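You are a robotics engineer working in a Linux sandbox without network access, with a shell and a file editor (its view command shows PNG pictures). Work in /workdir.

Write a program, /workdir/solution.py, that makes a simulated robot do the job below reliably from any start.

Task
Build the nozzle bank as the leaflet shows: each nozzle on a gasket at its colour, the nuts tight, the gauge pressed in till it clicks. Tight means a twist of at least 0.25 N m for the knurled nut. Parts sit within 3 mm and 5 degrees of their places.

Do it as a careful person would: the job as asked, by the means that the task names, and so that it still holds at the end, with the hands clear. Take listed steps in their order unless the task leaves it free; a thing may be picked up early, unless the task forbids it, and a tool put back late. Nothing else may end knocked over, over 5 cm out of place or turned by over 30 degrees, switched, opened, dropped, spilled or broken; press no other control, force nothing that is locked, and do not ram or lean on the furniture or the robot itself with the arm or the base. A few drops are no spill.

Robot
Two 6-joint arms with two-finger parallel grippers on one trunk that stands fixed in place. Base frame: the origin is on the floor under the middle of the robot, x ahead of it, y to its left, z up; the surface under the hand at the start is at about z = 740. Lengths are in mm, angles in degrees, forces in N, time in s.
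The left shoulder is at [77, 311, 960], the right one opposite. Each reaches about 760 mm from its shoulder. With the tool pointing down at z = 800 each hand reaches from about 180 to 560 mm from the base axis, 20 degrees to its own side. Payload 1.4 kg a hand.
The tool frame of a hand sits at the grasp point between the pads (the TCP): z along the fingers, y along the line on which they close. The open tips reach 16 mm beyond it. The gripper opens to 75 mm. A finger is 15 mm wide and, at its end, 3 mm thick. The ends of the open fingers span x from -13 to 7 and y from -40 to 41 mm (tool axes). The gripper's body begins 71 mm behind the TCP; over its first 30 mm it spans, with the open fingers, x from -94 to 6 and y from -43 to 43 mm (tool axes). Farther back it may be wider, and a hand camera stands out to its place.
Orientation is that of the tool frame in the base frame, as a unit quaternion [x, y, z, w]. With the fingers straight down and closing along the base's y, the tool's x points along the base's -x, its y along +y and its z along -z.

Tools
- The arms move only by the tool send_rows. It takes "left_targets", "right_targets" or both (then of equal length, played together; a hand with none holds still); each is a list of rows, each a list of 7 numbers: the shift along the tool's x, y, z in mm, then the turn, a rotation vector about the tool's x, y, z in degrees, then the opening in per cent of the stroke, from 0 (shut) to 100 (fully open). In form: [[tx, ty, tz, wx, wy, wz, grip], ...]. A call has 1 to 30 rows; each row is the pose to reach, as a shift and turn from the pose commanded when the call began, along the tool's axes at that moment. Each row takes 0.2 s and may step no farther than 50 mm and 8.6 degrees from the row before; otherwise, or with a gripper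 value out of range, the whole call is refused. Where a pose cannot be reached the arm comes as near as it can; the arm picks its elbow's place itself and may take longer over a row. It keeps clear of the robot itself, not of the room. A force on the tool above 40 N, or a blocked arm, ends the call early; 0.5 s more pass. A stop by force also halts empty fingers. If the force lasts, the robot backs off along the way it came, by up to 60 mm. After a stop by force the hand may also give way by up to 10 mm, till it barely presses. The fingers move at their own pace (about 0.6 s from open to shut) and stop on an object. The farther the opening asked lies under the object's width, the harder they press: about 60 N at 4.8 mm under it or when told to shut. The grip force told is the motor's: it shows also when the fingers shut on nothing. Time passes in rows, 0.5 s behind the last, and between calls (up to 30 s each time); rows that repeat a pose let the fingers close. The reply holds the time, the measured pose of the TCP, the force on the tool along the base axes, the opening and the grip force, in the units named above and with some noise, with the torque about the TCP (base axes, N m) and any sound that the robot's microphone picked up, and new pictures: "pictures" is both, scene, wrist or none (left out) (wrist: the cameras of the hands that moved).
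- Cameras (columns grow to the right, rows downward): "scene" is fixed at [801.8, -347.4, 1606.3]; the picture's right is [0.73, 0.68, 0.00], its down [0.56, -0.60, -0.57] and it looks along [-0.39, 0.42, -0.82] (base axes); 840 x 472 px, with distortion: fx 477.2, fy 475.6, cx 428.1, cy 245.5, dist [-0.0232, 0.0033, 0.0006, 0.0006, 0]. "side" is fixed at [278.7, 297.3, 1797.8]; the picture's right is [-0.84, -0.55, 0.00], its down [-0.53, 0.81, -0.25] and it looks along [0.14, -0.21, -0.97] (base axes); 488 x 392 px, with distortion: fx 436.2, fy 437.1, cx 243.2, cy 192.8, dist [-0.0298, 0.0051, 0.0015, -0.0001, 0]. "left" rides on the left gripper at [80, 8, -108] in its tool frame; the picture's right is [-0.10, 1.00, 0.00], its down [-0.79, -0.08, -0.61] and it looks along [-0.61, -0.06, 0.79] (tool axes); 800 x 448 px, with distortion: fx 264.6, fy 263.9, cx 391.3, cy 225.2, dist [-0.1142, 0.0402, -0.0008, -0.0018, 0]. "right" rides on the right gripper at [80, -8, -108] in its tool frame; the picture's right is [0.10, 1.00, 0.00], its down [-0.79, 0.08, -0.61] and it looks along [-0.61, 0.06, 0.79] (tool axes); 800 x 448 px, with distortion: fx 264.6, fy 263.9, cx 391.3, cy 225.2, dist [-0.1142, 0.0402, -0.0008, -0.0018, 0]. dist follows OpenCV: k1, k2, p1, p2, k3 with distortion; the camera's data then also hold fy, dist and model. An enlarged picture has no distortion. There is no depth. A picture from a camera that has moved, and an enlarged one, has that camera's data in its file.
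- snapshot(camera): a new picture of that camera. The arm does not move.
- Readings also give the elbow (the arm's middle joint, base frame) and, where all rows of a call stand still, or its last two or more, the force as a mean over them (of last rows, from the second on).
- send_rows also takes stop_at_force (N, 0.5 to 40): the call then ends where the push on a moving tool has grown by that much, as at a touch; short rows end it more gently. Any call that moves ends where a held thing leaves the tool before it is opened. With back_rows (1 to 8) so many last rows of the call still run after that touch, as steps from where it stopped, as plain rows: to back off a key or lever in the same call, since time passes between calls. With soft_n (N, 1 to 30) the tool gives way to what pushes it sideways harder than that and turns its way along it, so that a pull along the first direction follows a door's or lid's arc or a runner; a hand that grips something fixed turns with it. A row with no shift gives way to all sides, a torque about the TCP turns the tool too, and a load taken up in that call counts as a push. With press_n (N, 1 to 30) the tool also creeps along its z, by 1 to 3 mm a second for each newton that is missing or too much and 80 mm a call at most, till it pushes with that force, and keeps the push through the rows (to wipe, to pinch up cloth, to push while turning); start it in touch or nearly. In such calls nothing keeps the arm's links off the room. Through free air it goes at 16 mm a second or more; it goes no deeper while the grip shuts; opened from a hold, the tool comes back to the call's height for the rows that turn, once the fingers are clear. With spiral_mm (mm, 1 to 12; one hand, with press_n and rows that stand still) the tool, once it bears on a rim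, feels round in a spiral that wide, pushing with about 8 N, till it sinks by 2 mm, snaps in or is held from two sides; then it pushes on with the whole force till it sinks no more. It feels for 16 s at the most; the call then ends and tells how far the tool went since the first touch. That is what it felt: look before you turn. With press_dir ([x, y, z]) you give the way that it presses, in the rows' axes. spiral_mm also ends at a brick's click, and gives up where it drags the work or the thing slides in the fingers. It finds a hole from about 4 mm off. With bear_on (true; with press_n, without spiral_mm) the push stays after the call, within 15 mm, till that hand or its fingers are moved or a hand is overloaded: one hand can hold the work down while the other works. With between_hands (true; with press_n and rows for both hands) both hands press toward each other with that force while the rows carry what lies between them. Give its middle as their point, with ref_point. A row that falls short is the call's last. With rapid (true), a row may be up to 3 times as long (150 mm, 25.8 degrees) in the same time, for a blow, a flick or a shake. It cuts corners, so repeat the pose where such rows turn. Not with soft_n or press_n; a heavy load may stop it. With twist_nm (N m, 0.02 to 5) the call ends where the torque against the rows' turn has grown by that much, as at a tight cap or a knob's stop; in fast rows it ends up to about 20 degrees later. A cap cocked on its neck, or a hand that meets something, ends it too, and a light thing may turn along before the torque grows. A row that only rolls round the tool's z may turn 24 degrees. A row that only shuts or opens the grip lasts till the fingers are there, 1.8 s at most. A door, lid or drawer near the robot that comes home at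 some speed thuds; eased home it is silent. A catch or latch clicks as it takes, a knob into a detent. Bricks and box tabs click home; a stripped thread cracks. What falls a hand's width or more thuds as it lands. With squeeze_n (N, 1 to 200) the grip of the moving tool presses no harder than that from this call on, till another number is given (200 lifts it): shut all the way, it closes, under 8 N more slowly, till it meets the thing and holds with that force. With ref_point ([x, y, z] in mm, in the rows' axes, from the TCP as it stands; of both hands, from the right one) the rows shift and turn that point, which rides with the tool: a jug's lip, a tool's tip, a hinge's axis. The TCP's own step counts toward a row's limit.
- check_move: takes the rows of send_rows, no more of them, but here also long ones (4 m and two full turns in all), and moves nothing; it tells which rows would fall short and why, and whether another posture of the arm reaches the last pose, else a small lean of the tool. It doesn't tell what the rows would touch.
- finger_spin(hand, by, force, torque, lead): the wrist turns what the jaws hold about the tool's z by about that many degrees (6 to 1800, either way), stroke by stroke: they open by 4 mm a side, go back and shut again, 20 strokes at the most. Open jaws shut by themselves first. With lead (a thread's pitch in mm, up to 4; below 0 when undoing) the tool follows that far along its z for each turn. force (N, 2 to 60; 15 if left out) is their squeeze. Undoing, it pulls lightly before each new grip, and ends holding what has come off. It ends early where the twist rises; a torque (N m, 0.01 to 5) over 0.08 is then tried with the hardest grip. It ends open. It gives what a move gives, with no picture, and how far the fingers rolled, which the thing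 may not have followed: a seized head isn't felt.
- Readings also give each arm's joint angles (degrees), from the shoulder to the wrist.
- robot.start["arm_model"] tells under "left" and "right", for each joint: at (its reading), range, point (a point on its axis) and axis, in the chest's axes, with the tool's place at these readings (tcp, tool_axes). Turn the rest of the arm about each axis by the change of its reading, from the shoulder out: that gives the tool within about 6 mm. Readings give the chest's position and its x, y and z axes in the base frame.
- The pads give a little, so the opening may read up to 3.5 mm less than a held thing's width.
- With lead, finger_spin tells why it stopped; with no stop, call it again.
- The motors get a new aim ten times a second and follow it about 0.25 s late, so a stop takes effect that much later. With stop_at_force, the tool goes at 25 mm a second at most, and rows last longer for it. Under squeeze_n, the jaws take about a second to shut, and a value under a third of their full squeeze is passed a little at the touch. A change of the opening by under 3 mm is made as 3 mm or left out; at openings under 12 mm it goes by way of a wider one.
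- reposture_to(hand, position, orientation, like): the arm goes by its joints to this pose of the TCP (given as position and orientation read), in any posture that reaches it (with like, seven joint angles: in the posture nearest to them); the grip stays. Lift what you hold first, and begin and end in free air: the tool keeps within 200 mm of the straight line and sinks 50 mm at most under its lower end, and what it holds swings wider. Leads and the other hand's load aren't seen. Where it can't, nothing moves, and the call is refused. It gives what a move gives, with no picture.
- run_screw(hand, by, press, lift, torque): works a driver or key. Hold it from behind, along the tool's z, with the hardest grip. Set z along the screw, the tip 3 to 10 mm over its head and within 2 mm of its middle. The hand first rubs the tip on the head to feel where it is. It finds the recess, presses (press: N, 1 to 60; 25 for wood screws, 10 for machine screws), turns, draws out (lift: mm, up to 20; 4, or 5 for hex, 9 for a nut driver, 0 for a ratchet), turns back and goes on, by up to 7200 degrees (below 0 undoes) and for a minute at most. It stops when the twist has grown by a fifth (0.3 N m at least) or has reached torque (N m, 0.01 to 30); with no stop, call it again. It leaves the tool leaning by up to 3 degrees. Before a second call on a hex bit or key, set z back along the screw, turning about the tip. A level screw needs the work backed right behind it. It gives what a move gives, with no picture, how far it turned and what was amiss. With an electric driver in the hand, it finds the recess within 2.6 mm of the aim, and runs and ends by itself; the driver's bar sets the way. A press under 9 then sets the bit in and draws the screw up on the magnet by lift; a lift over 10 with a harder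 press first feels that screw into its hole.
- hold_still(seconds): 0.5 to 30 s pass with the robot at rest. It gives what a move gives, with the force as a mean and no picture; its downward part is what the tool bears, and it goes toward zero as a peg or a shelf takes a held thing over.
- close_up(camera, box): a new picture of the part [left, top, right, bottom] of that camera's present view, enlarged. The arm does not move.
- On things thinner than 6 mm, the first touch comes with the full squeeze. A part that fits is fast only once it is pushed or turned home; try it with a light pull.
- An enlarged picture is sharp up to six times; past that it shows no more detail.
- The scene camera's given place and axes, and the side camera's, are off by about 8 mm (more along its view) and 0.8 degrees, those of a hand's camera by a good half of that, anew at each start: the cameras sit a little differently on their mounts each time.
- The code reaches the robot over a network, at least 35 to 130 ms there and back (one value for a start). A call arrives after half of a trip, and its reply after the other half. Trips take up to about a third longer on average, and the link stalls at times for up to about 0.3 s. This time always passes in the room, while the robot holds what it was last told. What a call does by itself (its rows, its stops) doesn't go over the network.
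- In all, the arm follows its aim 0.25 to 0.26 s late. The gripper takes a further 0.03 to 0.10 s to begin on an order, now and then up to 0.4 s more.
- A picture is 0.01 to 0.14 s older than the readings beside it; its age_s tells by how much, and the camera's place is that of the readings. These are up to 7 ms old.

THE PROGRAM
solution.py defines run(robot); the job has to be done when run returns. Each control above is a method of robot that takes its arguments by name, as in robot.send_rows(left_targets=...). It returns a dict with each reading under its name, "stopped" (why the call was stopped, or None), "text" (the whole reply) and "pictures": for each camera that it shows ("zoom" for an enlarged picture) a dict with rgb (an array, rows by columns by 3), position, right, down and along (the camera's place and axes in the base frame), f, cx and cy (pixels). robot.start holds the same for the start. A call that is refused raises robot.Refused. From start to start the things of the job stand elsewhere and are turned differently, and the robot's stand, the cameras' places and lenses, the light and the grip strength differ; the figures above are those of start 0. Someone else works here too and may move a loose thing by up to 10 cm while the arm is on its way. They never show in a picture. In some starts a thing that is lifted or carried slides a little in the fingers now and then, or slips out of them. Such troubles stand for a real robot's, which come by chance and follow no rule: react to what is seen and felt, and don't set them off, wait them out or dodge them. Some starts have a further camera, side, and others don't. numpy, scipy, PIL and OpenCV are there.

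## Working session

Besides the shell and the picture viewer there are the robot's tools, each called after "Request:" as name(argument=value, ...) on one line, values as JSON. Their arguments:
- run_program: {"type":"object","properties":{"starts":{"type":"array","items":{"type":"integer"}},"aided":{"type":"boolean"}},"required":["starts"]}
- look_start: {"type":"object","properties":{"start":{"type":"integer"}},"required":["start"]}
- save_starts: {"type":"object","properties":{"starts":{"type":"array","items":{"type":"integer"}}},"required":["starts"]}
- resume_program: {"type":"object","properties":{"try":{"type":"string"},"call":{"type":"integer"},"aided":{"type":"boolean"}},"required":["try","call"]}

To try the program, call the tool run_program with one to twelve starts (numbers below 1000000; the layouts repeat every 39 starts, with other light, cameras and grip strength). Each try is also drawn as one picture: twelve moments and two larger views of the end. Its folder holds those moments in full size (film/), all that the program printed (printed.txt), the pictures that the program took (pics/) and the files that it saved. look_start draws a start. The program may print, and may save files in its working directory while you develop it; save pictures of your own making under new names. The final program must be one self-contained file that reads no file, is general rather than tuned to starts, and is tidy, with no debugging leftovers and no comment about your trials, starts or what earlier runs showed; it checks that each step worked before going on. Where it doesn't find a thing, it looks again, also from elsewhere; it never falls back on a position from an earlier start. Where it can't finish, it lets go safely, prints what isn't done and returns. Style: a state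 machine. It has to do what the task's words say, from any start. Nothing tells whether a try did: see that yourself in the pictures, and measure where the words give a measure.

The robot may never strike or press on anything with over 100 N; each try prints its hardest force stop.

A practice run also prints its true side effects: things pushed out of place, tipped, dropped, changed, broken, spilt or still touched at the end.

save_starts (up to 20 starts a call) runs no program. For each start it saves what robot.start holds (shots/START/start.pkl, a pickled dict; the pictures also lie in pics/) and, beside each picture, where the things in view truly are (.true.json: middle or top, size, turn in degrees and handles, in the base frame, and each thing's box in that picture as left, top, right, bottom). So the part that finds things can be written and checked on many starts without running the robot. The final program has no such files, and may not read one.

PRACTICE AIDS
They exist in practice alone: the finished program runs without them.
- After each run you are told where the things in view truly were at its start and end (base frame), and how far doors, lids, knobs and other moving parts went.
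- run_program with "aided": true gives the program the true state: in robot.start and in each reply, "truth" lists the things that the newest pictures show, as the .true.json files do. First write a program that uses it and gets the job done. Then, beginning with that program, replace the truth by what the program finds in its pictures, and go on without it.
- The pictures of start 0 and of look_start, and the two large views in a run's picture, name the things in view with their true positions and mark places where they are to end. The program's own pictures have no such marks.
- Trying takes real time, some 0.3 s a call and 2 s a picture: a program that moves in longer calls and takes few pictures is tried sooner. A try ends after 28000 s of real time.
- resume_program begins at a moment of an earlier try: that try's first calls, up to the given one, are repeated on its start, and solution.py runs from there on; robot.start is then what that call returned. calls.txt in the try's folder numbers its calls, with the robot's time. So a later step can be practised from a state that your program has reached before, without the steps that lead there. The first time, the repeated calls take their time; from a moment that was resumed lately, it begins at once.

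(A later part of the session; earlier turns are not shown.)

```bash
cd /workdir; cat src/d_arm.py
```

```text
# ---------------------------------------------------------------------------- arms

JOINTS = [0, 1, 3, 4, 5, 6]
STIFFNESS = np.radians([80, 80, 80, 10, 10, 10])         # N m per degree
FRICTION = np.array([0.35, 0.75, 0.65, 0.55, 0.45, 0.4])  # degrees that a joint trails its aim
BACKLASH = np.array([0.15, 0, 0, 0, 0.08, 0.05])          # half the play behind the motor
# Deviations to expect: base, camera, joint zeros, sag per N m, backlash.
ERROR_SPREAD = np.r_[15, 15, 8, 1, 1, 1.5, 6, 6, 6, 1, 1, 2, [2] * 6, 0, 0.1, 0.15, 0.6, 0.8, 0, 0.4 * BACKLASH]


Shot = namedtuple("Shot", "picture q play opening")


class Chain:
    """The joints of an arm as its motors see them. Takes one posture or a stack."""

    def __init__(self, model, chest):
        self.zero = np.array(model["at"])[JOINTS]
        self.low, self.high = np.array(model["range"])[JOINTS].T
        self.points = np.array(model["point"])[JOINTS] + chest
        self.axes = unit(np.array(model["axis"])[JOINTS])
        self.tool = Pose(np.array(model["tcp"]) + chest, turn(turn_vector(np.array(model["tool_axes"]).T)))

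    def forward(self, q):
        """The tool's pose, and the place and axis of each joint."""
        turns = turn(self.axes * (q - self.zero)[..., None])
        shifts = self.points - apply(turns, self.points)
        rotation, shift, points, axes = np.eye(3), np.zeros(3), [], []
        for k in range(6):
            shift, rotation = shift + apply(rotation, shifts[..., k, :]), rotation @ turns[..., k, :, :]
            points.append(shift + rotation @ self.points[k])
            axes.append(rotation @ self.axes[k])
        return Pose(shift, rotation) @ self.tool, np.stack(points, -2), np.stack(axes, -2)

    def pose(self, q):
        return self.forward(q)[0]

    def jacobian(self, q):
        """The tool's pose, and its step for one degree of each joint."""
        pose, points, axes = self.forward(q)
        shifts = np.radians(np.cross(axes, pose.p[..., None, :] - points))
        return pose, transposed(np.concatenate([shifts, axes], -1))

    def solve(self, goal, q, margin=3.0):
        """The posture for a tool pose, searched from q, and whether it gets there."""
        weights = np.array([1, 1, 1, 3, 3, 3])
        for _ in range(25):
            pose, jacobian = self.jacobian(q)
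            error, jacobian = goal.minus(pose) * weights, jacobian * weights[:, None]
            if norm(error).max() < 0.02:
                break
            normal = transposed(jacobian) @ jacobian + 0.02 * np.eye(6)
            step = np.linalg.solve(normal, transposed(jacobian) @ error[..., None])[..., 0]
            step /= np.maximum(1, abs(step).max(-1, keepdims=True) / 20)
            q = np.clip(q + step, self.low + margin, self.high - margin)
        return q, norm(error) < 0.3

    def torques(self, q, load):
        """What the joints bear of the arm's own weight and of a load on the tool, in N m."""
        pose, points, axes = self.forward(q)
        joint = np.moveaxis(points, -2, 0)
        weights = [(13, (joint[1] + joint[2]) / 2, 2), (10, (joint[2] + joint[3]) / 2, 3), (4.5, joint[4], 4),
                   (3.5, joint[5], 5), (7, pose.p + pose.R @ [-44, 0, -100], 6), (load, pose.p, 6)]
        return sum((np.cross(place[..., None, :] - points, -Z * weight) * axes).sum(-1) * (np.arange(6) < bearers)
                   for weight, place, bearers in weights) / 1000


class Arm:
    """One arm: where its hand truly is, and how to get it somewhere in spite of soft joints."""

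    def __init__(self, robot, name):
        self.robot, self.name, self.side = robot, name, 1 if name == "left" else -1
        self.chain = Chain(robot.start["arm_model"][name], np.array(robot.start["chest position"]))
        self.base = self.chain.points[0]
        along, right = unit([-0.6092, -0.0603 * self.side, 0.7908]), unit([-0.0985 * self.side, 0.9951, 0])
        lens_axes = turn(turn_vector(np.array([right, np.cross(along, right), along]).T))
        self.design_mount = self.mount = Pose([80, 8 * self.side, -108], lens_axes)
        self.errors, self.sightings = np.zeros(len(ERROR_SPREAD)), []
        self.friction, self.trim, self.play = FRICTION.copy(), np.zeros(6), np.zeros(6)
        self.grip, self.load, self.held, self.heard = 100.0, 0.0, None, ""
        self.q = self.posture_in(robot.start)
        self.take(robot.start)
        self.aim = self.q.copy()

    # Readings.

    def posture_in(self, reply):
        """The joint angles, sharpened by the tool pose, which is read more finely."""
        q = np.array(reply[f"{self.name}_joint angles"])[JOINTS]
        read = Pose(reply[f"{self.name}_position"], Rotation.from_quat(reply[f"{self.name}_orientation"]).as_matrix())
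        pose, jacobian = self.chain.jacobian(q)
        return q + np.linalg.lstsq(np.vstack([jacobian, np.eye(6)]), np.r_[read.minus(pose), np.zeros(6)], None)[0]

    def take(self, reply, passed=()):
        """Takes a reply in; passed are the postures on the way, which the backlash remembers."""
        for q in [*passed, self.posture_in(reply)]:
            self.play = np.clip(self.play - (q - self.q) / np.maximum(self.backlash, 0.01), -1, 1)
            self.q = q
        self.reply, self.opening = reply, reply[f"{self.name}_grip_width"]
        self.heard += reply.get("heard") or ""

    # The calibrated model. Link angles are those behind the backlash.

    @property
    def backlash(self):
        return BACKLASH + self.errors[24:]

    @property
    def links(self):
        return self.q + self.play * self.backlash

    def bends(self, links, errors):
        return errors[12:18] + errors[18:24] * self.chain.torques(links, self.load)

    def ends(self, errors):
        """The true base against the believed one, and the true camera in the believed tool."""
        return Pose().moved(errors[:6], self.base), self.design_mount.moved(errors[6:12])

    def camera_at(self, links, errors):
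        base, camera = self.ends(errors)
        return base @ self.chain.pose(links + self.bends(links, errors)) @ camera

    def tool_at(self, links):
        return self.camera_at(links, self.errors) @ self.mount.inverse()

    @property
    def tool(self):
        return self.tool_at(self.links)

    def solve(self, tools, near=None):
        """Link angles for true tool poses, and which of them are in reach."""
        base, camera = self.ends(self.errors)
        goal = base.inverse() @ tools @ self.mount @ camera.inverse()
        if near is None:
            outward = azimuth(goal.p + goal.R @ [-44, 0, -180] - self.base)
            roll = np.clip(wrap(azimuth(goal.R[..., 1]) - 90 - outward), -100, 100)
            near = np.stack(np.broadcast_arrays(-outward, 35, 90, 40, 90, roll), -1)
        bent, reached = self.chain.solve(goal, near, margin=0)
        links = bent - self.bends(bent, self.errors)
        links = bent - self.bends(links, self.errors)
        inside = (links > self.chain.low + [2, 2, 8, 2, 2, 2]) & (links < self.chain.high - [2, 2, 25, 2, 2, 2])
        return links, reached & inside.all(-1)

    def strain(self, links):
        """A cost that grows as a posture nears the joints' limits or the end of the reach."""
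        spare = np.minimum(links - self.chain.low, self.chain.high - [0, 0, 23, 0, 0, 0] - links)
        return ((1 - spare / [15, 15, 25, 15, 15, 25]).clip(0) ** 2).sum(-1)

    def clears_itself(self, links, opening):
        """Whether the robot, going by its own readings, finds the hand clear of its beam."""
        hand = hand_shape(round(opening))
        return BEAM.distance(self.chain.pose(links)(np.vstack([hand.body, hand.fingers]))).min(-1) > 5

    def calibrate(self, shot, camera, information):
        """Adds the camera pose measured in a shot and fits the arm's errors to all so far."""
        self.sightings.append((shot.q, shot.play, camera.p, camera.R, information))
        q, play, places, axes, information = map(np.array, zip(*self.sightings))
        covariance = np.linalg.inv(information + 1e-3 * np.eye(6)) + np.diag([0.25] * 3 + [0.006] * 3)
        whitening = transposed(np.linalg.cholesky(np.linalg.inv(covariance)))

        def misfit(shares):
            errors = shares * ERROR_SPREAD
            cameras = self.camera_at(q + play * (BACKLASH + errors[24:]), errors)
            return np.r_[apply(whitening, Pose(places, axes).minus(cameras)).ravel(), shares]

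        start = self.errors / np.maximum(ERROR_SPREAD, 1e-9)
        self.errors = least_squares(misfit, start, loss="soft_l1", f_scale=2, max_nfev=15).x * ERROR_SPREAD

    # Pictures.

    def shoot(self):
        """A new picture, with the readings that go with it."""
        self.send(self.aim[None], pictures="wrist")
        self.shot = Shot(self.reply["pictures"][self.name], self.q, self.play, self.opening)
        return self.shot

    def view_of(self, shot):
        tool = self.tool_at(shot.q + shot.play * self.backlash)
        return View.of(shot.picture, tool @ self.mount, [(hand_shape(round(shot.opening)), tool)])

    def look(self):
        return self.view_of(self.shoot())

    def zoom(self, points):
        """An enlarged picture of the part of the last view that holds these points."""
        view = self.view_of(self.shot)
        pixels, size = view.project(points), view.image.size
        half = size * np.clip(((pixels.max(0) - pixels.min(0)) / size).max() / 2, 0.09, 0.49)
        middle = np.clip((pixels.max(0) + pixels.min(0)) / 2, half + 1, size - half - 1)
        box = [int(edge) for edge in (*(middle - half), *(middle + half))]
        return self.view_of(self.shot._replace(picture=self.robot.close_up(camera=self.name, box=box)["pictures"]["zoom"]))

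    def find_mount(self, shots):
        """Where the camera sits on the gripper, from the outlines of the fingers."""
        sights = [Sight(View.of(s.picture, self.design_mount), hand_shape(round(s.opening, 1))) for s in shots]
        spread, pivot = np.array([5, 5, 5, 0.5, 0.5, 0.5]), self.design_mount.p
        starts = [Matcher([sight], pivot).search([Pose()], spread, 600, 1)[0][0] for sight in sights[:4]]
        fit = best_of(Matcher(sights, pivot).refine(start, Pose(), spread, (5, 4, 3, 2, 2, 2)) for start in starts)
        self.mount = fit.pose.inverse() @ self.design_mount
        return fit.score

    # Moves.

    def wind_up(self, postures, force):
        """How far each motor must lead its link for the tool to exert a force."""
        jacobian = self.chain.jacobian(postures)[1]
        return np.degrees(apply(transposed(jacobian[:, :3]), force)) / 1000 / STIFFNESS

    def droop(self, postures, load):
        """The angle by which a load turns the tool away from where the motors are told to have it."""
        return norm(apply(self.chain.jacobian(postures)[1][:, 3:], self.wind_up(postures, load * Z)))

    def aims_for(self, path, push):
        """What to tell the motors so that the links take this path and push with that force."""
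        way = np.clip(np.diff(np.vstack([self.links, path]), axis=0) / 0.06, -1, 1)
        lead = way * (self.friction + self.backlash) - (1 - abs(way)) * self.play * self.backlash
        return path + lead + self.trim + self.wind_up(path, push + self.load * Z), way[-1]

    def follow(self, path, push=np.zeros(3), hold=1, learn=False, **options):
        """Takes the links along a path, one row of it at a time."""
        path = np.array(path)
        aims, way = self.aims_for(path, push)
        self.send(np.vstack([aims, *[aims[-1:]] * hold]), path[:-1], **options)
        if learn:
            miss = np.clip(path[-1] - self.links, -1.5, 1.5) * (abs(way) == 1)
            self.trim += 0.35 * miss
            self.friction = np.clip(self.friction + 0.12 * miss * way, 0.4 * FRICTION, 2 * FRICTION)

    def send(self, aims, passed=(), **options):
        rows = [self.aim]
        for aim in np.clip(aims, self.chain.low + 0.3, self.chain.high - 0.3):
            step = self.chain.pose(aim).minus(self.chain.pose(rows[-1]))
            count = int(max(norm(step[:3]) / 42, norm(step[3:]) / 7.2)) + 1
            rows += list(np.linspace(rows[-1], aim, count + 1)[1:])
        for first in range(1, len(rows), 30):
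            batch, last = np.array(rows[first:first + 30]), first + 30 >= len(rows)
            steps = (self.chain.pose(self.aim).inverse() @ self.chain.pose(batch)).minus(Pose())
            targets = np.c_[steps, np.full(len(batch), self.grip)].tolist()
            reply = self.robot.send_rows(**{f"{self.name}_targets": targets}, **(options if last else {}))
            self.take(reply, passed if last else ())
            self.aim = batch[-1]
            if reply["stopped"]:
                self.aim = self.q.copy()
                raise Setback(f"the {self.name} arm was stopped: {reply['stopped']}")
            if "out of reach" in reply["text"]:
                self.align()
                raise Setback(f"the {self.name} arm fell short")

    def straight(self, goal, pace, start=None):
        """Link angles along the straight way to a tool pose, pace mm apart."""
        start = self.links if start is None else start
        here = self.tool_at(start)
        step = goal.minus(here)
        count = int(max(norm(step[:3]) / pace, norm(step[3:]) / 4)) + 1
        shares = np.arange(1, count + 1)[:, None] / count
        path, reached = self.solve(here.moved(shares * step), np.tile(start, (count, 1)))
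        if not reached.all():
            raise Setback(f"the {self.name} arm does not reach that far")
        return path

    def slide(self, goal, pace=8, **options):
        self.follow(self.straight(goal, pace), **options)

    def settle(self, goal, back, tolerance, point):
        """Brings a point of the tool over its goal, by the same short approach again and again.

        Small steps only make the joints stick and jump, but an approach repeats well.
        """
        for attempt in range(9):
            behind = self.straight(goal.shifted(back), 15)
            swerve = behind[-1] - [0.7, 0, 0, 0, 1.2, 1.2]
            self.follow([*behind[:-1], swerve, swerve, *self.straight(goal, 7, behind[-1])])
            miss = goal(point) - self.tool(point)
            if norm(miss * [1, 1, 0.4]) < tolerance + 0.1 * attempt:
                return
            step = np.r_[miss, 0.4 * goal.minus(self.tool)[3:]]
            jacobian = self.chain.jacobian(self.q)[1]
            gain = max(0.8 - 0.2 * attempt, 0.35)
            self.trim += gain * np.linalg.solve(jacobian.T @ jacobian + 0.02 * np.eye(6), jacobian.T @ step)

    def set_opening(self, opening, **options):
        """Moves the fingers, after taking out the strain that would make the hand slip or spring aside."""
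        self.follow([self.links])
        self.grip = float(np.clip(opening / 0.75, 0, 100))
        self.send(np.tile(self.aim, (3, 1)), **options)

    def back_off(self, distance):
        """Draws the hand up and back, wherever it has got to."""
        up = self.chain.pose(self.q).R.T @ unit(Z - self.tool.axis)
        rows = [[*(up * step), 0, 0, 0, self.grip] for step in np.linspace(0, distance, 9)[1:]]
        self.take(self.robot.send_rows(**{f"{self.name}_targets": rows + rows[-1:]}))
        self.align()

    def align(self):
        """Tells the motors anew to be where they are, so that their aim is known again."""
        aim = self.aims_for(self.links[None], np.zeros(3))[0][0]
        pose = self.chain.pose(aim)
        self.aim = self.q.copy()
        self.take(self.robot.reposture_to(hand=self.name, position=pose.p.tolist(), like=np.insert(aim, 2, 0).tolist(),
                                          orientation=Rotation.from_matrix(pose.R).as_quat().tolist()))
        self.aim = aim
```

```bash
cd /workdir; cat src/b_shapes.py src/e_world.py
```

```text
# ---------------------------------------------------------------------------- shapes

def ring(z, radius, x=0.0, y=0.0):
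    """Points and tangents of a level circle."""
    outward = heading(np.linspace(0, 360, max(16, int(2.5 * radius)), endpoint=False))
    return outward * radius + [x, y, z], np.cross(Z, outward)


def line(a, b, spacing=3.0):
    """Points and tangents of a straight edge."""
    a, b = np.array(a, float), np.array(b, float)
    count = max(2, int(norm(b - a) / spacing))
    shares = (np.arange(count)[:, None] + 0.7) / (count + 0.4)
    return a + shares * (b - a), np.tile(unit(b - a), (count, 1))


def polygon(corners, spacing=3.0):
    return [line(a, b, spacing) for a, b in zip(corners, corners[1:] + corners[:1])]


def rings(*circles):
    return np.vstack([ring(*circle)[0] for circle in circles])


class Shape:
    """What a thing looks like and the room it takes, in its own frame.

    Cylinders are (x, y, radius, bottom, top), boxes are (low corner, high corner), patches
    give surface points by colour, and rests are the tilts at which it can lie on a table.
    """

    def __init__(self, edges=(), cylinders=(), boxes=(), patches=None, middle=(0, 0, 0), rests=(0,)):
        self.fixed_edges, self.rests = list(edges), rests
        self.cylinders = np.array(cylinders, float).reshape(-1, 5)
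        self.boxes = np.array(boxes, float).reshape(-1, 2, 3)
        self.patches = patches or {}
        self.middle = np.array(middle, float)

    def edges(self, eye):
        """Points and tangents of the edges that show from the eye."""
        found = self.fixed_edges + self.silhouettes(eye)
        points, tangents = (np.vstack(column) for column in zip(*found))
        shown = ~self.hides(points, eye)
        return points[shown], tangents[shown]

    def silhouettes(self, eye):
        found = []
        for x, y, radius, bottom, top in self.cylinders:
            sight = eye[:2] - [x, y]
            if norm(sight) > 1.2 * radius and top - bottom > 6:
                spread = np.degrees(np.arccos(radius / norm(sight)))
                for side in radius * heading(azimuth(sight) + np.array([-spread, spread])):
                    found.append(line(side + [x, y, bottom], side + [x, y, top], 2.5))
        return found

    def hides(self, points, eye, skin=0.3):
        """Which points this shape covers from the eye."""
        sight = eye - points
        sight = np.where(abs(sight) < 1e-6, 1e-6, sight)
        hidden = np.zeros(len(points), bool)
        for x, y, radius, bottom, top in self.cylinders:
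            span = np.sort((np.array([[bottom + skin], [top - skin]]) - points[:, 2]) / sight[:, 2], 0)
            near, far = np.clip(span, 0, 1)
            start, way = points[:, :2] - [x, y], sight[:, :2]
            share = np.clip(-(start * way).sum(1) / (way * way).sum(1), near, far)
            hidden |= (far > near) & (norm(start + share[:, None] * way) < radius - skin)
        for low, high in self.boxes:
            a, b = (low + skin - points) / sight, (high - skin - points) / sight
            hidden |= np.minimum(a, b).max(1).clip(0) < np.maximum(a, b).min(1).clip(None, 1)
        return hidden

    def distance(self, points):
        """How far the points are from the shape; below zero inside it."""
        overhangs = [abs(points - (low + high) / 2) - (high - low) / 2 for low, high in self.boxes]
        for x, y, radius, bottom, top in self.cylinders:
            height = abs(points[..., 2] - (bottom + top) / 2) - (top - bottom) / 2
            overhangs.append(np.stack([norm(points[..., :2] - [x, y]) - radius, height], -1))
        return np.min([norm(o.clip(0)) + o.max(-1).clip(None, 0) for o in overhangs], 0)

    def outward(self, points):
        """The directions of the surface at these points."""
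        return np.stack([self.distance(points + d) - self.distance(points - d) for d in np.eye(3)], -1)

    @cached_property
    def hull(self):
        """Points spread over the outside."""
        points = [rings((bottom, r, x, y), ((bottom + top) / 2, r, x, y), (top, r, x, y))[::2]
                  for x, y, r, bottom, top in self.cylinders]
        for low, high in self.boxes:
            counts = np.ceil((high - low) / 18).astype(int) + 1
            lattice = grid(*map(np.linspace, low, high, counts))
            points.append(lattice[((lattice == low) | (lattice == high)).any(1)])
        return np.vstack(points)

    @cached_property
    def reach(self):
        """Radius about the middle that holds the whole shape."""
        return norm(self.hull - self.middle).max()


class BoardShape(Shape):
    """The board with its four gasket posts and the gauge holder; its top is at z = 0."""

    HALF = np.array([150.0, 360.0, 0.0])
    POSTS = [(-118, 168, 9), (-118, 106, 9), (-118, -53, 9), (-118, -115, 9)]
    HOLDER = (-115, -180, 6)

    def __init__(self, edges=()):
        stands = [(x, y, 11, 0, z) for x, y, z in self.POSTS] + [(*self.HOLDER[:2], 13, 0, 20)]
        super().__init__(edges, stands, [(-self.HALF - 8 * Z, self.HALF)])

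    def silhouettes(self, eye):
        found = []
        for across, along in ((X, Y), (-X, Y), (Y, X), (-Y, X)):
            out, run = across * (self.HALF - 0.2), along * self.HALF
            foot = out - Z * (7.8 if eye @ across > out @ across else 0.2)
            found.append(line(foot - run, foot + run, 6))
        return found


# The block's frame lies on the middle of its underside; x points to the inlet.
PORT_X = {"yellow": -82.1, "blue": -12.1, "green": 57.9, "red": 127.9}
PORT_Y, SOCKET_X = 4.4, -139.3
BLOCK_TOP, BOSS_TOP, SPIGOT_TOP, SOCKET_TOP = 36.0, 50.0, 60.0, 52.0


def block_shape():
    edges = polygon([(-161.2, -31, 35.8), (161.7, -31, 35.8), (161.7, 31.2, 35.8), (-161.2, 31.2, 35.8)], 4)
    edges += [line((-160, y, 0.9), (160, y, 0.9), 10) for y in (-31.8, 31.8)]
    edges += [ring(SOCKET_TOP, 8.8, SOCKET_X, PORT_Y), ring(SOCKET_TOP, 5.8, SOCKET_X, PORT_Y),
              ring(36, 9, SOCKET_X, PORT_Y)]
    cylinders = [(SOCKET_X, PORT_Y, 8.9, 36, SOCKET_TOP)]
    patches = {"yellow": rings((44, 8.9, SOCKET_X, PORT_Y))}
    for colour, x in PORT_X.items():
        edges += polygon([(x - 20, -29.6, 36), (x + 20, -29.6, 36), (x + 20, -18.7, 36), (x - 20, -18.7, 36)])
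        edges += polygon([(x - 20, -32, 11), (x + 20, -32, 11), (x + 20, -32, 29), (x - 20, -32, 29)])
        edges += [ring(36, 16.1, x, PORT_Y), ring(BOSS_TOP, 15, x, PORT_Y), ring(BOSS_TOP, 6.7, x, PORT_Y),
                  ring(SPIGOT_TOP, 4.1, x, PORT_Y), ring(SPIGOT_TOP, 5.4, x, PORT_Y)]
        cylinders += [(x, PORT_Y, 16.2, 36, BOSS_TOP - 0.8), (x, PORT_Y, 6.6, 49, SPIGOT_TOP - 1.2)]
        label = grid(x + np.array([-17, -13, 13, 17]), [-27, -24, -21], [36])
        patches[colour] = np.vstack([label, patches.get(colour, label[:0])])
    boxes = [((-162.5, -32, 0), (162.5, 32, 36)), ((162, -11, 7), (184, 11, 29))]
    return Shape(edges, cylinders, boxes, patches, (0, 0, 30))


def nozzle_shape(colour):
    circles = [(0, 14.5), (4.4, 14.3), (19.8, 10), (40.2, 10.1), (42.3, 8.7), (42.3, 6.5), (0, 7)]
    band = {colour: rings((22, 10.1), (29, 10.1), (36, 10.1))}
    return Shape([ring(*c) for c in circles], [(0, 0, 14.4, 0, 4), (0, 0, 10, 4, 41)], [], band, 21 * Z, (0, 97))


BOARD = BoardShape()
STOCKED_BOARD = BoardShape([ring(z + 4, 14.5, x, y) for x, y, z in BoardShape.POSTS])
BEAM = Shape([line((162, -420, z), (162, 420, z), 8) for z in (795, 858)], [], [((-40, -430, 795), (162, 430, 858))],
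             middle=(162, 0, 826))
LEAFLET = Shape(boxes=[((0, -330, 0), (200, 330, 300))])
BLOCK = block_shape()
NOZZLES = {colour: nozzle_shape(colour) for colour in PORT_X}
GASKET = Shape([ring(0.3, 14.6), ring(3.5, 14.6), ring(3.5, 7.1), ring(0.3, 7.1)], [(0, 0, 14.6, 0, 3.5)], [],
               {"pale": rings((3.5, 11), (0, 11))}, 2 * Z)
NUT = Shape([ring(0.3, 20.55), ring(21, 20.15), ring(21, 10.7), ring(0, 16.5)], [(0, 0, 20.5, 0, 20.6)], [],
            {"yellow": rings((6, 20.6), (15, 20.6), (21, 15), (0, 18.5))}, 10.5 * Z, (0, 90, 180))
GAUGE = Shape([ring(0, 4), ring(24, 20.2), ring(39, 20.3), ring(41.2, 20.7), ring(42, 18.8)],
              [(0, 0, 4, 0, 22.5), (0, 0, 20.3, 22.5, 41.5)], [],
              {"pale": rings((41.7, 7)), "grey": rings((41.7, 15)), "dark": rings((31, 20.4), (22.4, 14)),
               "yellow": rings((8, 4.1))[::2]}, 27 * Z, (0, 53, 90, 180))

# A finger by its sections: place along the tool's z, thickness, and the pad's far edge in x.
FINGER_FRONT, FINGER_TIP = 7.0, 16.0
FINGER = np.array([(16, 2.65, -3.6), (13, 3.3, -6.4), (8, 4.1, -11.1), (0, 5.5, -17.8), (-6, 6.5, -21.2),
                   (-12, 7.75, -24.9), (-20, 11.1, -30.1), (-30, 15.2, -36.3), (-40, 19.3, -43),
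                   (-50, 23.4, -62), (-60, 25.5, -94)])


class HandShape(Shape):
    """The gripper at an opening, in the tool frame."""

    def __init__(self, opening):
        self.half = opening / 2
        span = max(self.half + 26, 50)
        edges, boxes = [], [((-94, -span, -101), (FINGER_FRONT, span, -58))]
        for side in (-1, 1):
            pad = side * self.half
            edges.append(line((FINGER_FRONT - 1, pad, FINGER_TIP), (FINGER[0, 2], pad, FINGER_TIP)))
            for (z0, thick0, far0), (z1, thick1, far1) in zip(FINGER, FINGER[1:]):
                outer0, outer1 = pad + side * thick0, pad + side * thick1
                if z1 > -55:
                    edges.append(line((FINGER_FRONT, outer0, z0), (FINGER_FRONT, outer1, z1), 2))
                if z1 > -45 and opening > 25:
                    edges.append(line((far0, pad, z0), (far1, pad, z1), 2))
                boxes.append(((far1, min(pad, outer1), z1), (FINGER_FRONT, max(pad, outer1), z0)))
        super().__init__(edges, [], boxes)

    def edges(self, eye):
        return tuple(np.vstack(column) for column in zip(*self.fixed_edges))

    @cached_property
    def fingers(self):
        points = []
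        for z in (16, 13, 9, 4, -2, -10, -20, -32, -45):
            thick, far = (np.interp(-z, -FINGER[:, 0], FINGER[:, k]) for k in (1, 2))
            xs = np.linspace(far, FINGER_FRONT, 3 + int(-far / 14))
            points.append(grid(xs, np.outer([-1, 1], [self.half, self.half + thick]).ravel(), [z]))
        return np.vstack(points)

    @cached_property
    def body(self):
        """Points of the rails, the wrist and the camera."""
        span = self.boxes[0, 1, 1]
        return np.vstack([grid(np.linspace(-94, 7, 5), np.linspace(-span, span, 5), [-60]),
                          grid([-94, -44, 7], [-span, 0, span], [-101]),
                          rings((-150, 42, -44), (-205, 42, -44))[::13],
                          grid([60, 78, 96], [-26, 0, 26], [-126, -90]), grid([35], [-15, 15], [-115])])


@lru_cache(maxsize=200)
def hand_shape(opening):
    return HandShape(opening)


# ---------------------------------------------------------------------------- world

TALLEST_PART = 42
LIGHT_PULL = 22   # a rise that the soft arm turns into some 6 N where a part does not follow


class Grip:
    """How a round thing is taken: across its width, at a point of its own and a point of the pads."""

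    def __init__(self, width, point, pad, squeeze, above, give=0, leans=range(-180, 180, 6)):
        self.width, self.squeeze, self.opening = width, squeeze, width + 13
        self.point, self.pad = np.array(point, float), np.array([pad[0], 0, pad[1]])
        self.above = above   # how far back the fingertips are clear of its top
        self.give = give     # how much sooner they may meet what it lies on
        self.leans = leans   # tilts of the tool against its axis at which the pads meet nothing else of it

    def in_hand(self, lean, spin=0.0):
        """The thing in the tool frame, with the tool so tilted and turned against it."""
        return Pose(self.pad, transposed(tool_axes(spin, lean))) @ Pose(-self.point)


BOSS_GRIPS = {port: Grip(32.5, (x, PORT_Y, 43.5), (1, 10.5), 200, 15, 0, range(0, 47, 4)) for port, x in PORT_X.items()}
GRIPS = {GASKET: Grip(29, 2 * Z, (1.5, 13.8), 12, 7, 3.5), NUT: Grip(40.6, 15.5 * Z, (0.5, 9.5), 25, 16),
         GAUGE: Grip(41, 30 * Z, (0.5, 9.5), 200, 19), BLOCK: BOSS_GRIPS["blue"],
         **{shape: Grip(20, 30 * Z, (0.5, 9.5), 20, 21, 0, range(-120, 91, 6)) for shape in NOZZLES.values()}}


class Thing:
    def __init__(self, name, shape, pose=None):
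        self.name, self.shape, self.pose, self.grip = name, shape, pose, GRIPS.get(shape)
        self.in_hand = None   # its pose in the tool frame while it is held
        self.port = None      # where on the block it has been seen to sit
        self.fast = False     # screwed tight or clicked in

    @property
    def middle(self):
        return self.pose(self.shape.middle)


class World:
    """What is known of the bench, and how much room it leaves a hand."""

    def __init__(self, board):
        self.board = Thing("board", BOARD, board)
        self.fixtures = [Thing("beam", BEAM, Pose()),
                         Thing("leaflet", LEAFLET, board @ Pose([175, 0, -8], about(Y, 18)))]
        self.block = Thing("block", BLOCK)
        self.gaskets = [Thing("gasket", GASKET) for _ in PORT_X]
        self.nozzles = [Thing(f"{colour} nozzle", shape) for colour, shape in NOZZLES.items()]
        self.nuts = [Thing("nut", NUT) for _ in PORT_X]
        self.gauge = Thing("gauge", GAUGE)
        self.parts = [*self.gaskets, *self.nozzles, *self.nuts, self.gauge]
        self.doubts = []   # spots where a part was thought to be, but was not to be had

    def things(self, without=()):
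        everything = [self.board, self.block, *self.parts]
        return [t for t in everything if t.pose is not None and not t.in_hand and t not in without]

    def loose(self):
        return [part for part in self.things([self.board, self.block]) if not part.port]

    def place_block(self, pose):
        """Notes a new pose of the block, and of all that sits on it."""
        for part in self.parts:
            if part.port:
                part.pose = pose @ self.block.pose.inverse() @ part.pose
        self.block.pose = pose

    def covers(self, without=()):
        return [(t.shape, t.pose) for t in self.things([self.board, *without]) + self.fixtures[:1]]

    def ground(self, points, rim=0.0):
        """The height of the table or board under these points."""
        local = self.board.pose.inverse()(points)
        return np.where((abs(local[..., :2]) < BoardShape.HALF[:2] + rim).all(-1), BOARD_Z, TABLE_Z)

    def grounded(self, shape, pose):
        """The pose, raised or lowered till the shape just touches the ground."""
        hull = pose(shape.hull)
        return pose.shifted((self.ground(hull) - hull[:, 2]).max() * Z)

    def rest(self, shape, spot, tilt=0, towards=0):
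        """A part at rest with its middle over a spot and its top tilted in a direction."""
        axes = about(Z, towards) @ about(Y, tilt)
        return self.grounded(shape, Pose(spot - axes @ shape.middle, axes))

    def on_edge(self, shape, spot):
        return self.ground(spot, shape.reach + 4) != self.ground(spot, -shape.reach - 4)

    def perches(self, shape, spot):
        """Other ways for a part to stand about a spot: on a post, in the holder, or half on the board."""
        places = {GASKET: BoardShape.POSTS, GAUGE: [BoardShape.HOLDER]}.get(shape, [])
        poses = [self.board.pose @ Pose(place) for place in places]
        poses = [pose for pose in poses if norm((pose.p - spot)[:2]) < 20]
        if self.on_edge(shape, spot):
            local = self.board.pose.inverse()(spot)
            side = np.argmax((abs(local) - BoardShape.HALF)[:2])
            outward = azimuth(self.board.pose.R[:, side] * local[side])
            poses += [self.rest(shape, spot, 18, outward), self.rest(shape, spot, 18, outward + 180)]
            poses += [Pose(np.r_[spot[:2], z]) for z in (TABLE_Z, BOARD_Z)]
        return poses

    def at_rest(self, shape, pose):
        """The plain way of resting that a fitted pose stands for, if any."""
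        middle = pose(shape.middle)
        tilt = min(shape.rests, key=lambda rest: abs(rest - pose.tilt))
        ways = [self.rest(shape, middle, tilt, azimuth(pose.axis)), *self.perches(shape, middle)]
        ways = [way.shifted((middle - way(shape.middle)) * [1, 1, 0]) for way in ways]
        gaps = [norm(way(shape.middle) - middle) / 3.5 + angle(way.axis, pose.axis) / 9 for way in ways]
        way = ways[np.argmin(gaps)]
        return way if min(gaps) < 1.3 and abs(way.tilt - tilt) < 1 else None

    def room(self, points, things):
        """For each set of points, its least distance to the things, up to 30 mm."""
        room = np.full(points.shape[:-1], 30.0)
        for thing in things:
            near = norm(points - thing.middle) < thing.shape.reach + 30
            if near.any():
                room[near] = np.minimum(room[near], thing.shape.distance(thing.pose.inverse()(points[near])))
        return room.min(-1)

    def way_down(self, thing, pose):
        """How far a thing can sink from a pose till it meets the ground or something on it."""
        hull = pose(thing.shape.hull)
        depths = np.arange(0, max((hull[:, 2] - self.ground(hull)).min(), 0) + 1, 1.0)
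        blocked = self.room(hull - depths[:, None, None] * Z, self.things([thing])) < 0
        return depths[np.argmax(blocked)] if blocked.any() else depths[-1]

    def way_out(self, part):
        """How far a part must rise to be clear of what it is stuck on."""
        tops = [other.pose(other.shape.hull)[:, 2].max() for other in self.things([part, self.board, self.block])
                if norm((other.middle - part.middle)[:2]) < 12]
        return max([LIGHT_PULL] + [top + 12 - part.pose.p[2] for top in tops])

    def clearance(self, tools, opening, taken=None, load=(), give=0.0):
        """The spare room of a hand at these poses, beyond what it needs to be safe.

        The fingers and the points of their load may come close to the ground and to the thing
        that is being taken. They may be stopped by something under them, as far as they give.
        """
        hand = hand_shape(round(opening))
        body, tips = tools(hand.body), tools(np.vstack([hand.fingers, *load])) + give * Z
        return np.min([self.room(body, self.things() + self.fixtures) - 7, body[..., 2].min(-1) - TABLE_Z - 7,
                       self.room(tips, self.things([self.board, taken]) + self.fixtures) - 2.5], 0)

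    def lifted(self, arm, links, height):
        """A posture above this one, drawn in or leaned as far as the reach demands."""
        tool = arm.tool_at(links)
        outward = unit((tool.p - arm.base) * [1, 1, 0])
        options = grid([0, 30, 60, 100, 150], [0, 8, 16, 28, 40])
        options = options[np.argsort(options @ [1, 3.1])]
        steps = np.c_[max(0, height - tool.p[2]) * Z - options[:, :1] * outward, options[:, 1:] * np.cross(outward, Z)]
        steps = np.vstack([steps + np.r_[away * X, 0, 0, 0] for away in (0, 40, 80, 130)])
        tools = tool.moved(steps)
        postures, reached = arm.solve(tools, np.tile(links, (len(steps), 1)))
        reached &= self.room(tools(hand_shape(75).body), self.fixtures) > 15
        return postures[reached][0] if reached.any() else links

    def travel(self, arm, goal):
        """Takes the arm to a posture by the lowest way that clears everything."""
        for height in (0, 835, 865, 905, 955):
            stops = [arm.links, *(self.lifted(arm, q, height) for q in (arm.links, goal) if height), goal]
            path = []
            for a, b in zip(stops, stops[1:]):
                step = arm.tool_at(b).minus(arm.tool_at(a))
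                count = int(max(norm(step[:3]) / 30, norm(step[3:]) / 5, abs(b - a).max() / 7)) + 1
                path += list(np.linspace(a, b, count + 1)[1:])
            if self.way_is_roomy(arm, np.array([arm.links, *path])):
                return arm.follow(path, learn=True)
        raise Setback(f"there is no free way for the {arm.name} arm")

    def way_is_roomy(self, arm, path):
        """Whether a quick move keeps well clear, or near its ends as clear as it is there."""
        tools = arm.tool_at(np.vstack([*np.linspace(path[:-1], path[1:], 3, endpoint=False, axis=1), path[-1]]))
        load = [arm.held.in_hand(arm.held.shape.hull)] if arm.held else []
        lowest = tools(np.vstack([hand_shape(round(arm.opening)).fingers, *load]))[..., 2].min(1)
        room = np.minimum(self.clearance(tools, arm.opening, None, load), lowest - BOARD_Z - TALLEST_PART)
        from_ends = [min(room[end], 0) - 1 + 0.5 * norm((tools.p - tools.p[end])[:, :2]) for end in (0, -1)]
        return (room >= np.minimum(18, np.minimum(*from_ends))).all()
```

```bash
cd /workdir; cat src/f_search.py src/i_job.py
```

```text
# ---------------------------------------------------------------------------- finding things

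FOUND = 0.42     # the score from which a fit counts
SPOT_Z = 754.0   # the height at which the bench is mapped


class Search:
    """Finds the block and the loose parts in a set of views."""

    CELL = 3.0

    def __init__(self, world, views):
        self.world, self.views = world, views
        x, y, _ = world.board.pose.p
        self.xs, self.ys = x + np.arange(-400, 180, self.CELL), y + np.arange(-570, 570, self.CELL)

    def fused(self, z, measure):
        """A map of the bench at a height: some measure of the pictures, averaged over the views."""
        points = grid(self.xs, self.ys, [z]).reshape(len(self.xs), len(self.ys), 3)
        total, weights = 0, 0.05
        for view in self.views:
            image, shown = view.plan(self.xs, self.ys, z)
            sight = view.camera.p - points
            weight = shown * (400 * view.focal[0] * sight[..., 2] / norm(sight) ** 3) ** 2
            total, weights = total + weight * measure(image, shown), weights + weight
        return total / weights

    def sights(self, shape, pose, without=(), count=3):
        """The sights that show a place best."""
        middle, covers = pose(shape.middle), self.world.covers(without)
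        hull = pose(shape.hull[::1 + len(shape.hull) // 40])
        merits = [view.shows(hull, covers).mean() ** 2 * view.scale(middle)
                  * np.clip(angle(view.camera.p - middle, Z), 15, 35) for view in self.views]
        chosen = [self.views[k] for k in np.argsort(merits)[::-1][:count] if merits[k] > 0.15 * max(merits) > 0]
        return [Sight(view if shape is BLOCK else view.crop(middle, 52), shape, covers) for view in chosen]

    def beam(self):
        """The robot's own beam, whose front the hands come close to."""
        sights = [Sight(view, BEAM) for view in self.views if view.camera.p[0] > 190]
        sights = [sight for sight in sights if sight.outline(Pose())[2] > 0.2]
        fit = Matcher(sights).find([Pose()], [12, 0, 1, 0, 0, 0.7]) if sights else Fit(None)
        if fit.score > 0.35:
            self.world.fixtures[0].pose = fit.pose

    def block(self):
        """The block: by the row of its four coloured labels, or about where it was."""
        maps = self.fused(BOARD_Z + 32, lambda image, _: np.array([image.colour(name) for name in PORT_X]))
        maps = [np.log(cv2.GaussianBlur(m, (0, 0), 2.5) + 0.002) for m in maps]
        guesses = []
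        for yaw in range(0, 360, 4):
            offsets = np.array([[x, -24, 0] for x in PORT_X.values()]) @ about(Z, yaw).T / self.CELL
            votes = sum(np.roll(m, -offset[:2].round().astype(int), (0, 1)) for m, offset in zip(maps, offsets))
            i, j = np.unravel_index(votes.argmax(), votes.shape)
            guesses.append((votes[i, j], level(self.xs[i], self.ys[j], 0, yaw)))
        guesses = [self.world.grounded(BLOCK, max(guesses, key=lambda g: g[0])[1]), self.world.block.pose]
        return best_of(self.block_about(guess) for guess in guesses if guess is not None)

    def block_about(self, guess):
        """The block lying flat, or leaning where it lies half on the board."""
        sights = self.sights(BLOCK, guess, [self.world.block], 4)
        if not sights:
            return Fit(guess)
        flat, leaning = (Matcher(sights).find([guess], [6, 6, 1.5 + lean, lean, lean / 3, 2.5], 1200) for lean in (0.2, 3))
        astride = np.ptp(self.world.ground(flat.pose(BLOCK.hull), 5)) > 0
        return leaning if astride and leaning.score > flat.score + 0.1 else flat

    def standing_out(self, image, shown):
        """Where a flattened picture shows neither bare table nor bare board."""
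        lab = cv2.cvtColor(image.rgb, cv2.COLOR_RGB2Lab)
        points = grid(self.xs, self.ys, [0]).reshape(*shown.shape, 3)
        on_board = self.world.ground(points) > TABLE_Z
        grounds = [np.median(lab[shown & area], 0) for area in (on_board, ~on_board) if (shown & area).sum() > 200]
        gaps = [norm((lab.astype(np.float32) - g) * [0.14, 1, 1]) for g in [cv2.medianBlur(lab, 23), *grounds]]
        return ramp(np.min(gaps, 0), 3, 9)

    def spots(self):
        """Places where something stands or lies, the clearest first."""
        strength = cv2.GaussianBlur(self.fused(SPOT_Z, self.standing_out), (0, 0), 2.2)
        peaks = np.argwhere((strength > 0.22) & (strength == cv2.dilate(strength, np.ones((9, 9)))))
        peaks = peaks[np.argsort(-strength[tuple(peaks.T)])]
        spots = np.c_[self.xs[peaks[:, 0]], self.ys[peaks[:, 1]], np.full(len(peaks), SPOT_Z)]
        if self.world.block.pose is not None:
            spots = spots[self.world.room(spots[:, None], [self.world.block]) > 6]
        return spots[:40]

    def spots_on_block(self):
        spots = grid(np.arange(-160, 161, 16), [-24, -8, 8, 24], [BOSS_TOP - 2])
        return self.world.block.pose(spots[BLOCK.distance(spots) > 8])

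    def part(self, shape, spot, fallen):
        """The best fit of a part about a spot: standing, or with fallen in any other rest."""
        world, tilts = self.world, shape.rests[1:] if fallen else shape.rests[:1]
        guesses = [world.rest(shape, spot, tilt, towards) for tilt in tilts
                   for towards in range(0, 360 if tilt % 180 else 1, 30)]
        on_block = spot[2] > SPOT_Z
        guesses = [guess.shifted(BLOCK_TOP * Z * on_block) for guess in guesses]
        sights = self.sights(shape, guesses[0]) if guesses else []
        if not sights or not self.has_colours(sights):
            return Fit(None)
        guesses += [] if fallen or on_block else world.perches(shape, spot)
        lean = 9 if on_block or world.on_edge(shape, spot) else 1.5
        fit = Matcher(sights).find(guesses, [6, 6, 0.3 * lean + 0.7, lean, lean, 12 if fallen else 0], 300)
        middle = fit.pose(shape.middle)
        fit.score -= 0.1 * (shape is GASKET) + 0.06 * sum(norm(middle - doubt) < 15 for doubt in world.doubts)
        fit.score -= 0.02 * max(min(abs(fit.pose.tilt - rest) for rest in shape.rests) - 24, 0)
        fit.score -= 0.1 * max(-2 - world.room(fit.pose(shape.hull), [world.block]), 0)
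        return fit

    @staticmethod
    def has_colours(sights):
        """Whether the close views hold enough of the shape's chief colour to be worth a fit."""
        colour = next(iter(sights[0].shape.patches))
        return max(sight.view.image.colour(colour).mean() for sight in sights) > 0.006

    def parts(self, missing):
        """Gives the missing parts the poses that fit best, each spot to one part."""
        for spots, fallen in product((self.spots(), self.spots_on_block()), (False, True)):
            shapes = {part.shape: None for part in missing if part.pose is None}
            free = [spot for spot in spots if not self.taken(spot)]
            fits = [(self.part(shape, spot, fallen), shape) for spot in free for shape in shapes]
            for fit, shape in sorted(fits, key=lambda pair: -pair[0].score):
                takers = [part for part in missing if part.pose is None and part.shape is shape]
                if fit.score > FOUND and fit.shown > 0.6 and takers and not self.taken(fit.pose(shape.middle)):
                    takers[0].pose = self.world.at_rest(shape, fit.pose) or fit.pose

    def taken(self, spot):
        return any(norm((part.middle - spot)[:2]) < 19 for part in self.world.parts if part.pose is not None)


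# ---------------------------------------------------------------------------- the job

MOST_SETBACKS, MOST_IN_A_ROW, MOST_ROUNDS = 40, 7, 30


class Job:
    """The state machine. Each state is a method that returns the next one, or None at the end."""

    def __init__(self, robot):
        self.robot, self.arms = robot, [Arm(robot, name) for name in ("left", "right")]
        self.world = self.planner = self.hand = self.part = self.seat = self.transfer = self.station = None
        self.hands, self.candidates, self.setbacks, self.rounds = [], [], Counter(), Counter()
        self.surveys = self.recoveries = 0
        self.lost = False

    def run(self):
        state = self.find_bench
        while state:
            try:
                state = state()
            except (Setback, self.robot.Refused) as setback:
                print(f"Setback: {setback}")
                state = self.after(setback, state)
        undone = self.undone()
        print("Not done: " + "; ".join(undone) if undone else "The nozzle bank is built.")

    def after(self, setback, state):
        """The state that follows a setback. Setbacks are counted by what was still undone."""
        stage = len(self.undone())
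        self.setbacks[stage] += 1
        self.lost |= isinstance(setback, Lost) or self.setbacks[stage] % 3 == 0
        if state == self.fetch_block and self.hand.holding():
            self.planner.shoulder_limit -= 0.8
        if self.setbacks[stage] > MOST_IN_A_ROW + 3:
            return None
        return self.recover if self.world else self.find_bench

    def out_of_tries(self):
        return self.setbacks[len(self.undone())] >= MOST_IN_A_ROW or sum(self.setbacks.values()) >= MOST_SETBACKS

    def steps(self):
        """The leaflet's steps that are still to do, in its order: what to do, with which parts, where."""
        world = self.world
        ports = sorted(PORT_X, key=lambda port: -world.block.pose([PORT_X[port], 0, 0])[1])
        wanted = [(world.gaskets, port) for port in ports]
        wanted += [([nozzle for nozzle in world.nozzles if nozzle.shape is NOZZLES[port]], port) for port in ports]
        wanted += [(world.nuts, port) for port in ports]
        steps = [("put on", parts, port) for parts, port in wanted if not any(p.port == port for p in parts)]
        steps += [("tighten", world.nuts, port) for port in ports if not any(n.port == port and n.fast for n in world.nuts)]
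        return steps + [("press in", [world.gauge], "gauge")] * (not world.gauge.fast)

    def undone(self):
        if not self.world or self.world.block.pose is None:
            return ["find the block, and all that follows"]
        return [f"{action} the {parts[0].name} at the {port} port" for action, parts, port in self.steps()]

    def use(self, arm):
        """The hand of that arm, with the other one out of its way."""
        for hand in self.hands:
            if hand.arm is not arm:
                self.hand = hand
                hand.park()
        self.hand = self.hands[self.arms.index(arm)]
        return self.hand

    def plan_any(self, parts, seat, avoid=()):
        """Plans the next move of the first of these parts that can be moved."""
        for self.part in parts:
            self.transfer = self.planner.next_transfer(self.part, seat, avoid)
            if self.transfer:
                return True
        return False

    def take_block(self):
        self.world.block.grip = BOSS_GRIPS[self.transfer.port]
        self.use(self.transfer.arm).take(self.world.block, self.transfer.take)
        return self.hand

    # States.

    def find_bench(self):
        cameras = [name for name in ("scene", "side") if name in self.robot.start["pictures"]]
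        camera = cameras[sum(self.setbacks.values()) % len(cameras)]
        reply = self.robot.snapshot(camera=camera) if self.setbacks else self.robot.start
        fit = find_board(View.of(reply["pictures"][camera]))
        if fit.score < FOUND:
            raise Lost(f"the {camera} camera does not show the board")
        self.set_up(level(*fit.pose.p[:2], BOARD_Z, fit.pose.yaw))
        return self.survey

    def set_up(self, board):
        self.world = World(board)
        self.planner = Planner(self.world, self.arms)
        self.hands = [Hand(arm, self.world) for arm in self.arms]

    def survey(self):
        """Looks over the whole bench for the block and the loose parts."""
        world = self.world
        self.surveys += 1
        search = Search(world, [view for arm in self.arms for view in self.use(arm).survey(self.surveys - 1)])
        search.beam()
        fit = search.block()
        if fit.score < FOUND - 0.07:
            raise Lost("the block is nowhere to be seen")
        world.place_block(fit.pose)
        loose = [part for part in world.parts if not part.port]
        for part in loose:
            part.pose = None
        search.parts(loose)
        self.lost = False
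        return self.inspect if self.surveys > 1 and self.planner.block_is_handy() else self.choose

    def inspect(self):
        """Looks at every port that has loose parts on it, or that a missing part may have landed on."""
        world = self.world
        for port in (*PORT_X, "gauge"):
            seated = [part for part in world.parts if part.port == port]
            due = [parts for _, parts, place in self.steps() if place == port][:1]
            strays = [part for parts in due for part in parts if part.pose is None][:1]
            view = (seated or strays) and not any(part.fast for part in seated) and self.planner.lookout(port)
            if view:
                hand = self.use(view[0])
                hand.arm.grip = GRIPS[NUT].opening / 0.75
                hand.go(view[1])
                hand.inspect(port, [part for part in world.parts if part in seated + strays])
                if any(part.pose is None for part in seated):
                    raise Lost(f"a part has left the {port} port")
        return self.choose

    def choose(self):
        """Picks the next step in the leaflet's order."""
        steps = self.steps()
        self.rounds[len(steps)] += 1
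        if not steps or self.rounds[len(steps)] > MOST_ROUNDS:
            return self.finish
        if not self.planner.block_is_handy():
            return self.plan_block
        action, self.candidates, port = steps[0]
        self.seat = Seat(port, self.candidates[0].shape)
        if action == "tighten":
            self.part = next(nut for nut in self.candidates if nut.port == port)
            return self.tighten
        return self.plan_part

    def plan_block(self):
        """Finds how to bring the block into easy reach: carried, or at first slid nearer."""
        for moves, state in ((self.planner.carries, self.fetch_block), (self.planner.slides, self.slide_block)):
            for self.transfer, self.station, blockers in moves():
                if self.transfer and not blockers:
                    return state
                if self.transfer and self.plan_any(blockers[:1], None, [Thing("station", BLOCK, self.station)]):
                    return self.pick
        raise Lost("there is no way to fetch the block")

    def slide_block(self):
        self.take_block().slide_block(self.transfer.put)
        return self.choose

    def fetch_block(self):
        hand, height = self.take_block(), self.planner.carry_height(self.station)
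        hand.lift_block(height)
        hand.carry_block(self.station, self.transfer.put, height)
        return self.choose

    def plan_part(self):
        """Finds how to bring a part to its seat. Whatever lies on that seat comes first."""
        place, loose = self.seat.pose(self.world.block).p, self.world.loose()
        on_seat = [part for part in loose if norm((part.middle - place)[:2]) < 34]
        free = [part for part in self.candidates if part in loose or part.port == self.seat.port]
        if not free:
            raise Lost(f"no {self.candidates[0].name} has been found")
        free.sort(key=lambda part: (part not in on_seat, -part.middle[1]))
        if self.plan_any([part for part in on_seat if part not in free], None) or self.plan_any(free, self.seat):
            return self.pick
        self.world.doubts += [part.middle for part in free]
        raise Lost(f"there is no way to take the {free[0].name}")

    def pick(self):
        self.use(self.transfer.arm).pick(self.part, self.transfer.take)
        return self.fit if self.transfer.seat else self.set_down

    def set_down(self):
        self.hand.set_down(self.transfer.put)
        return self.choose

    def fit(self):
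        self.hand.seat_part(self.seat, self.transfer.put)
        return self.choose

    def tighten(self):
        stroke = self.planner.spin(self.part)
        if not stroke:
            raise Lost("there is no room to turn the nut")
        self.use(stroke[0]).tighten(self.part, *stroke[1:])
        return self.choose

    def recover(self):
        """Frees the hand that was at work. What it holds is put away, or failing that put down."""
        hand, arm = self.hand, self.hand.arm
        self.recoveries += 1
        if hand.holding() and self.recoveries < 4:
            tool = self.recoveries == 1 and arm.held.shape is not BLOCK and self.planner.put_away(arm)
            if tool:
                arm.back_off(self.world.way_out(arm.held))
                hand.set_down(tool)
            else:
                self.lost |= arm.held.shape is not BLOCK
                hand.put_down_here()
        else:
            if arm.held:
                self.lost = True
                hand.let_go()
            elif arm.grip == 0:
                arm.set_opening(arm.opening + 13)
        arm.back_off(30 if arm.tool.p[2] < 850 else 2)
        self.recoveries = 0
        return self.finish if self.out_of_tries() else self.survey if self.lost else self.choose

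    def finish(self):
        for self.hand in self.hands:
            self.hand.park()


def run(robot):
    Job(robot).run()
```

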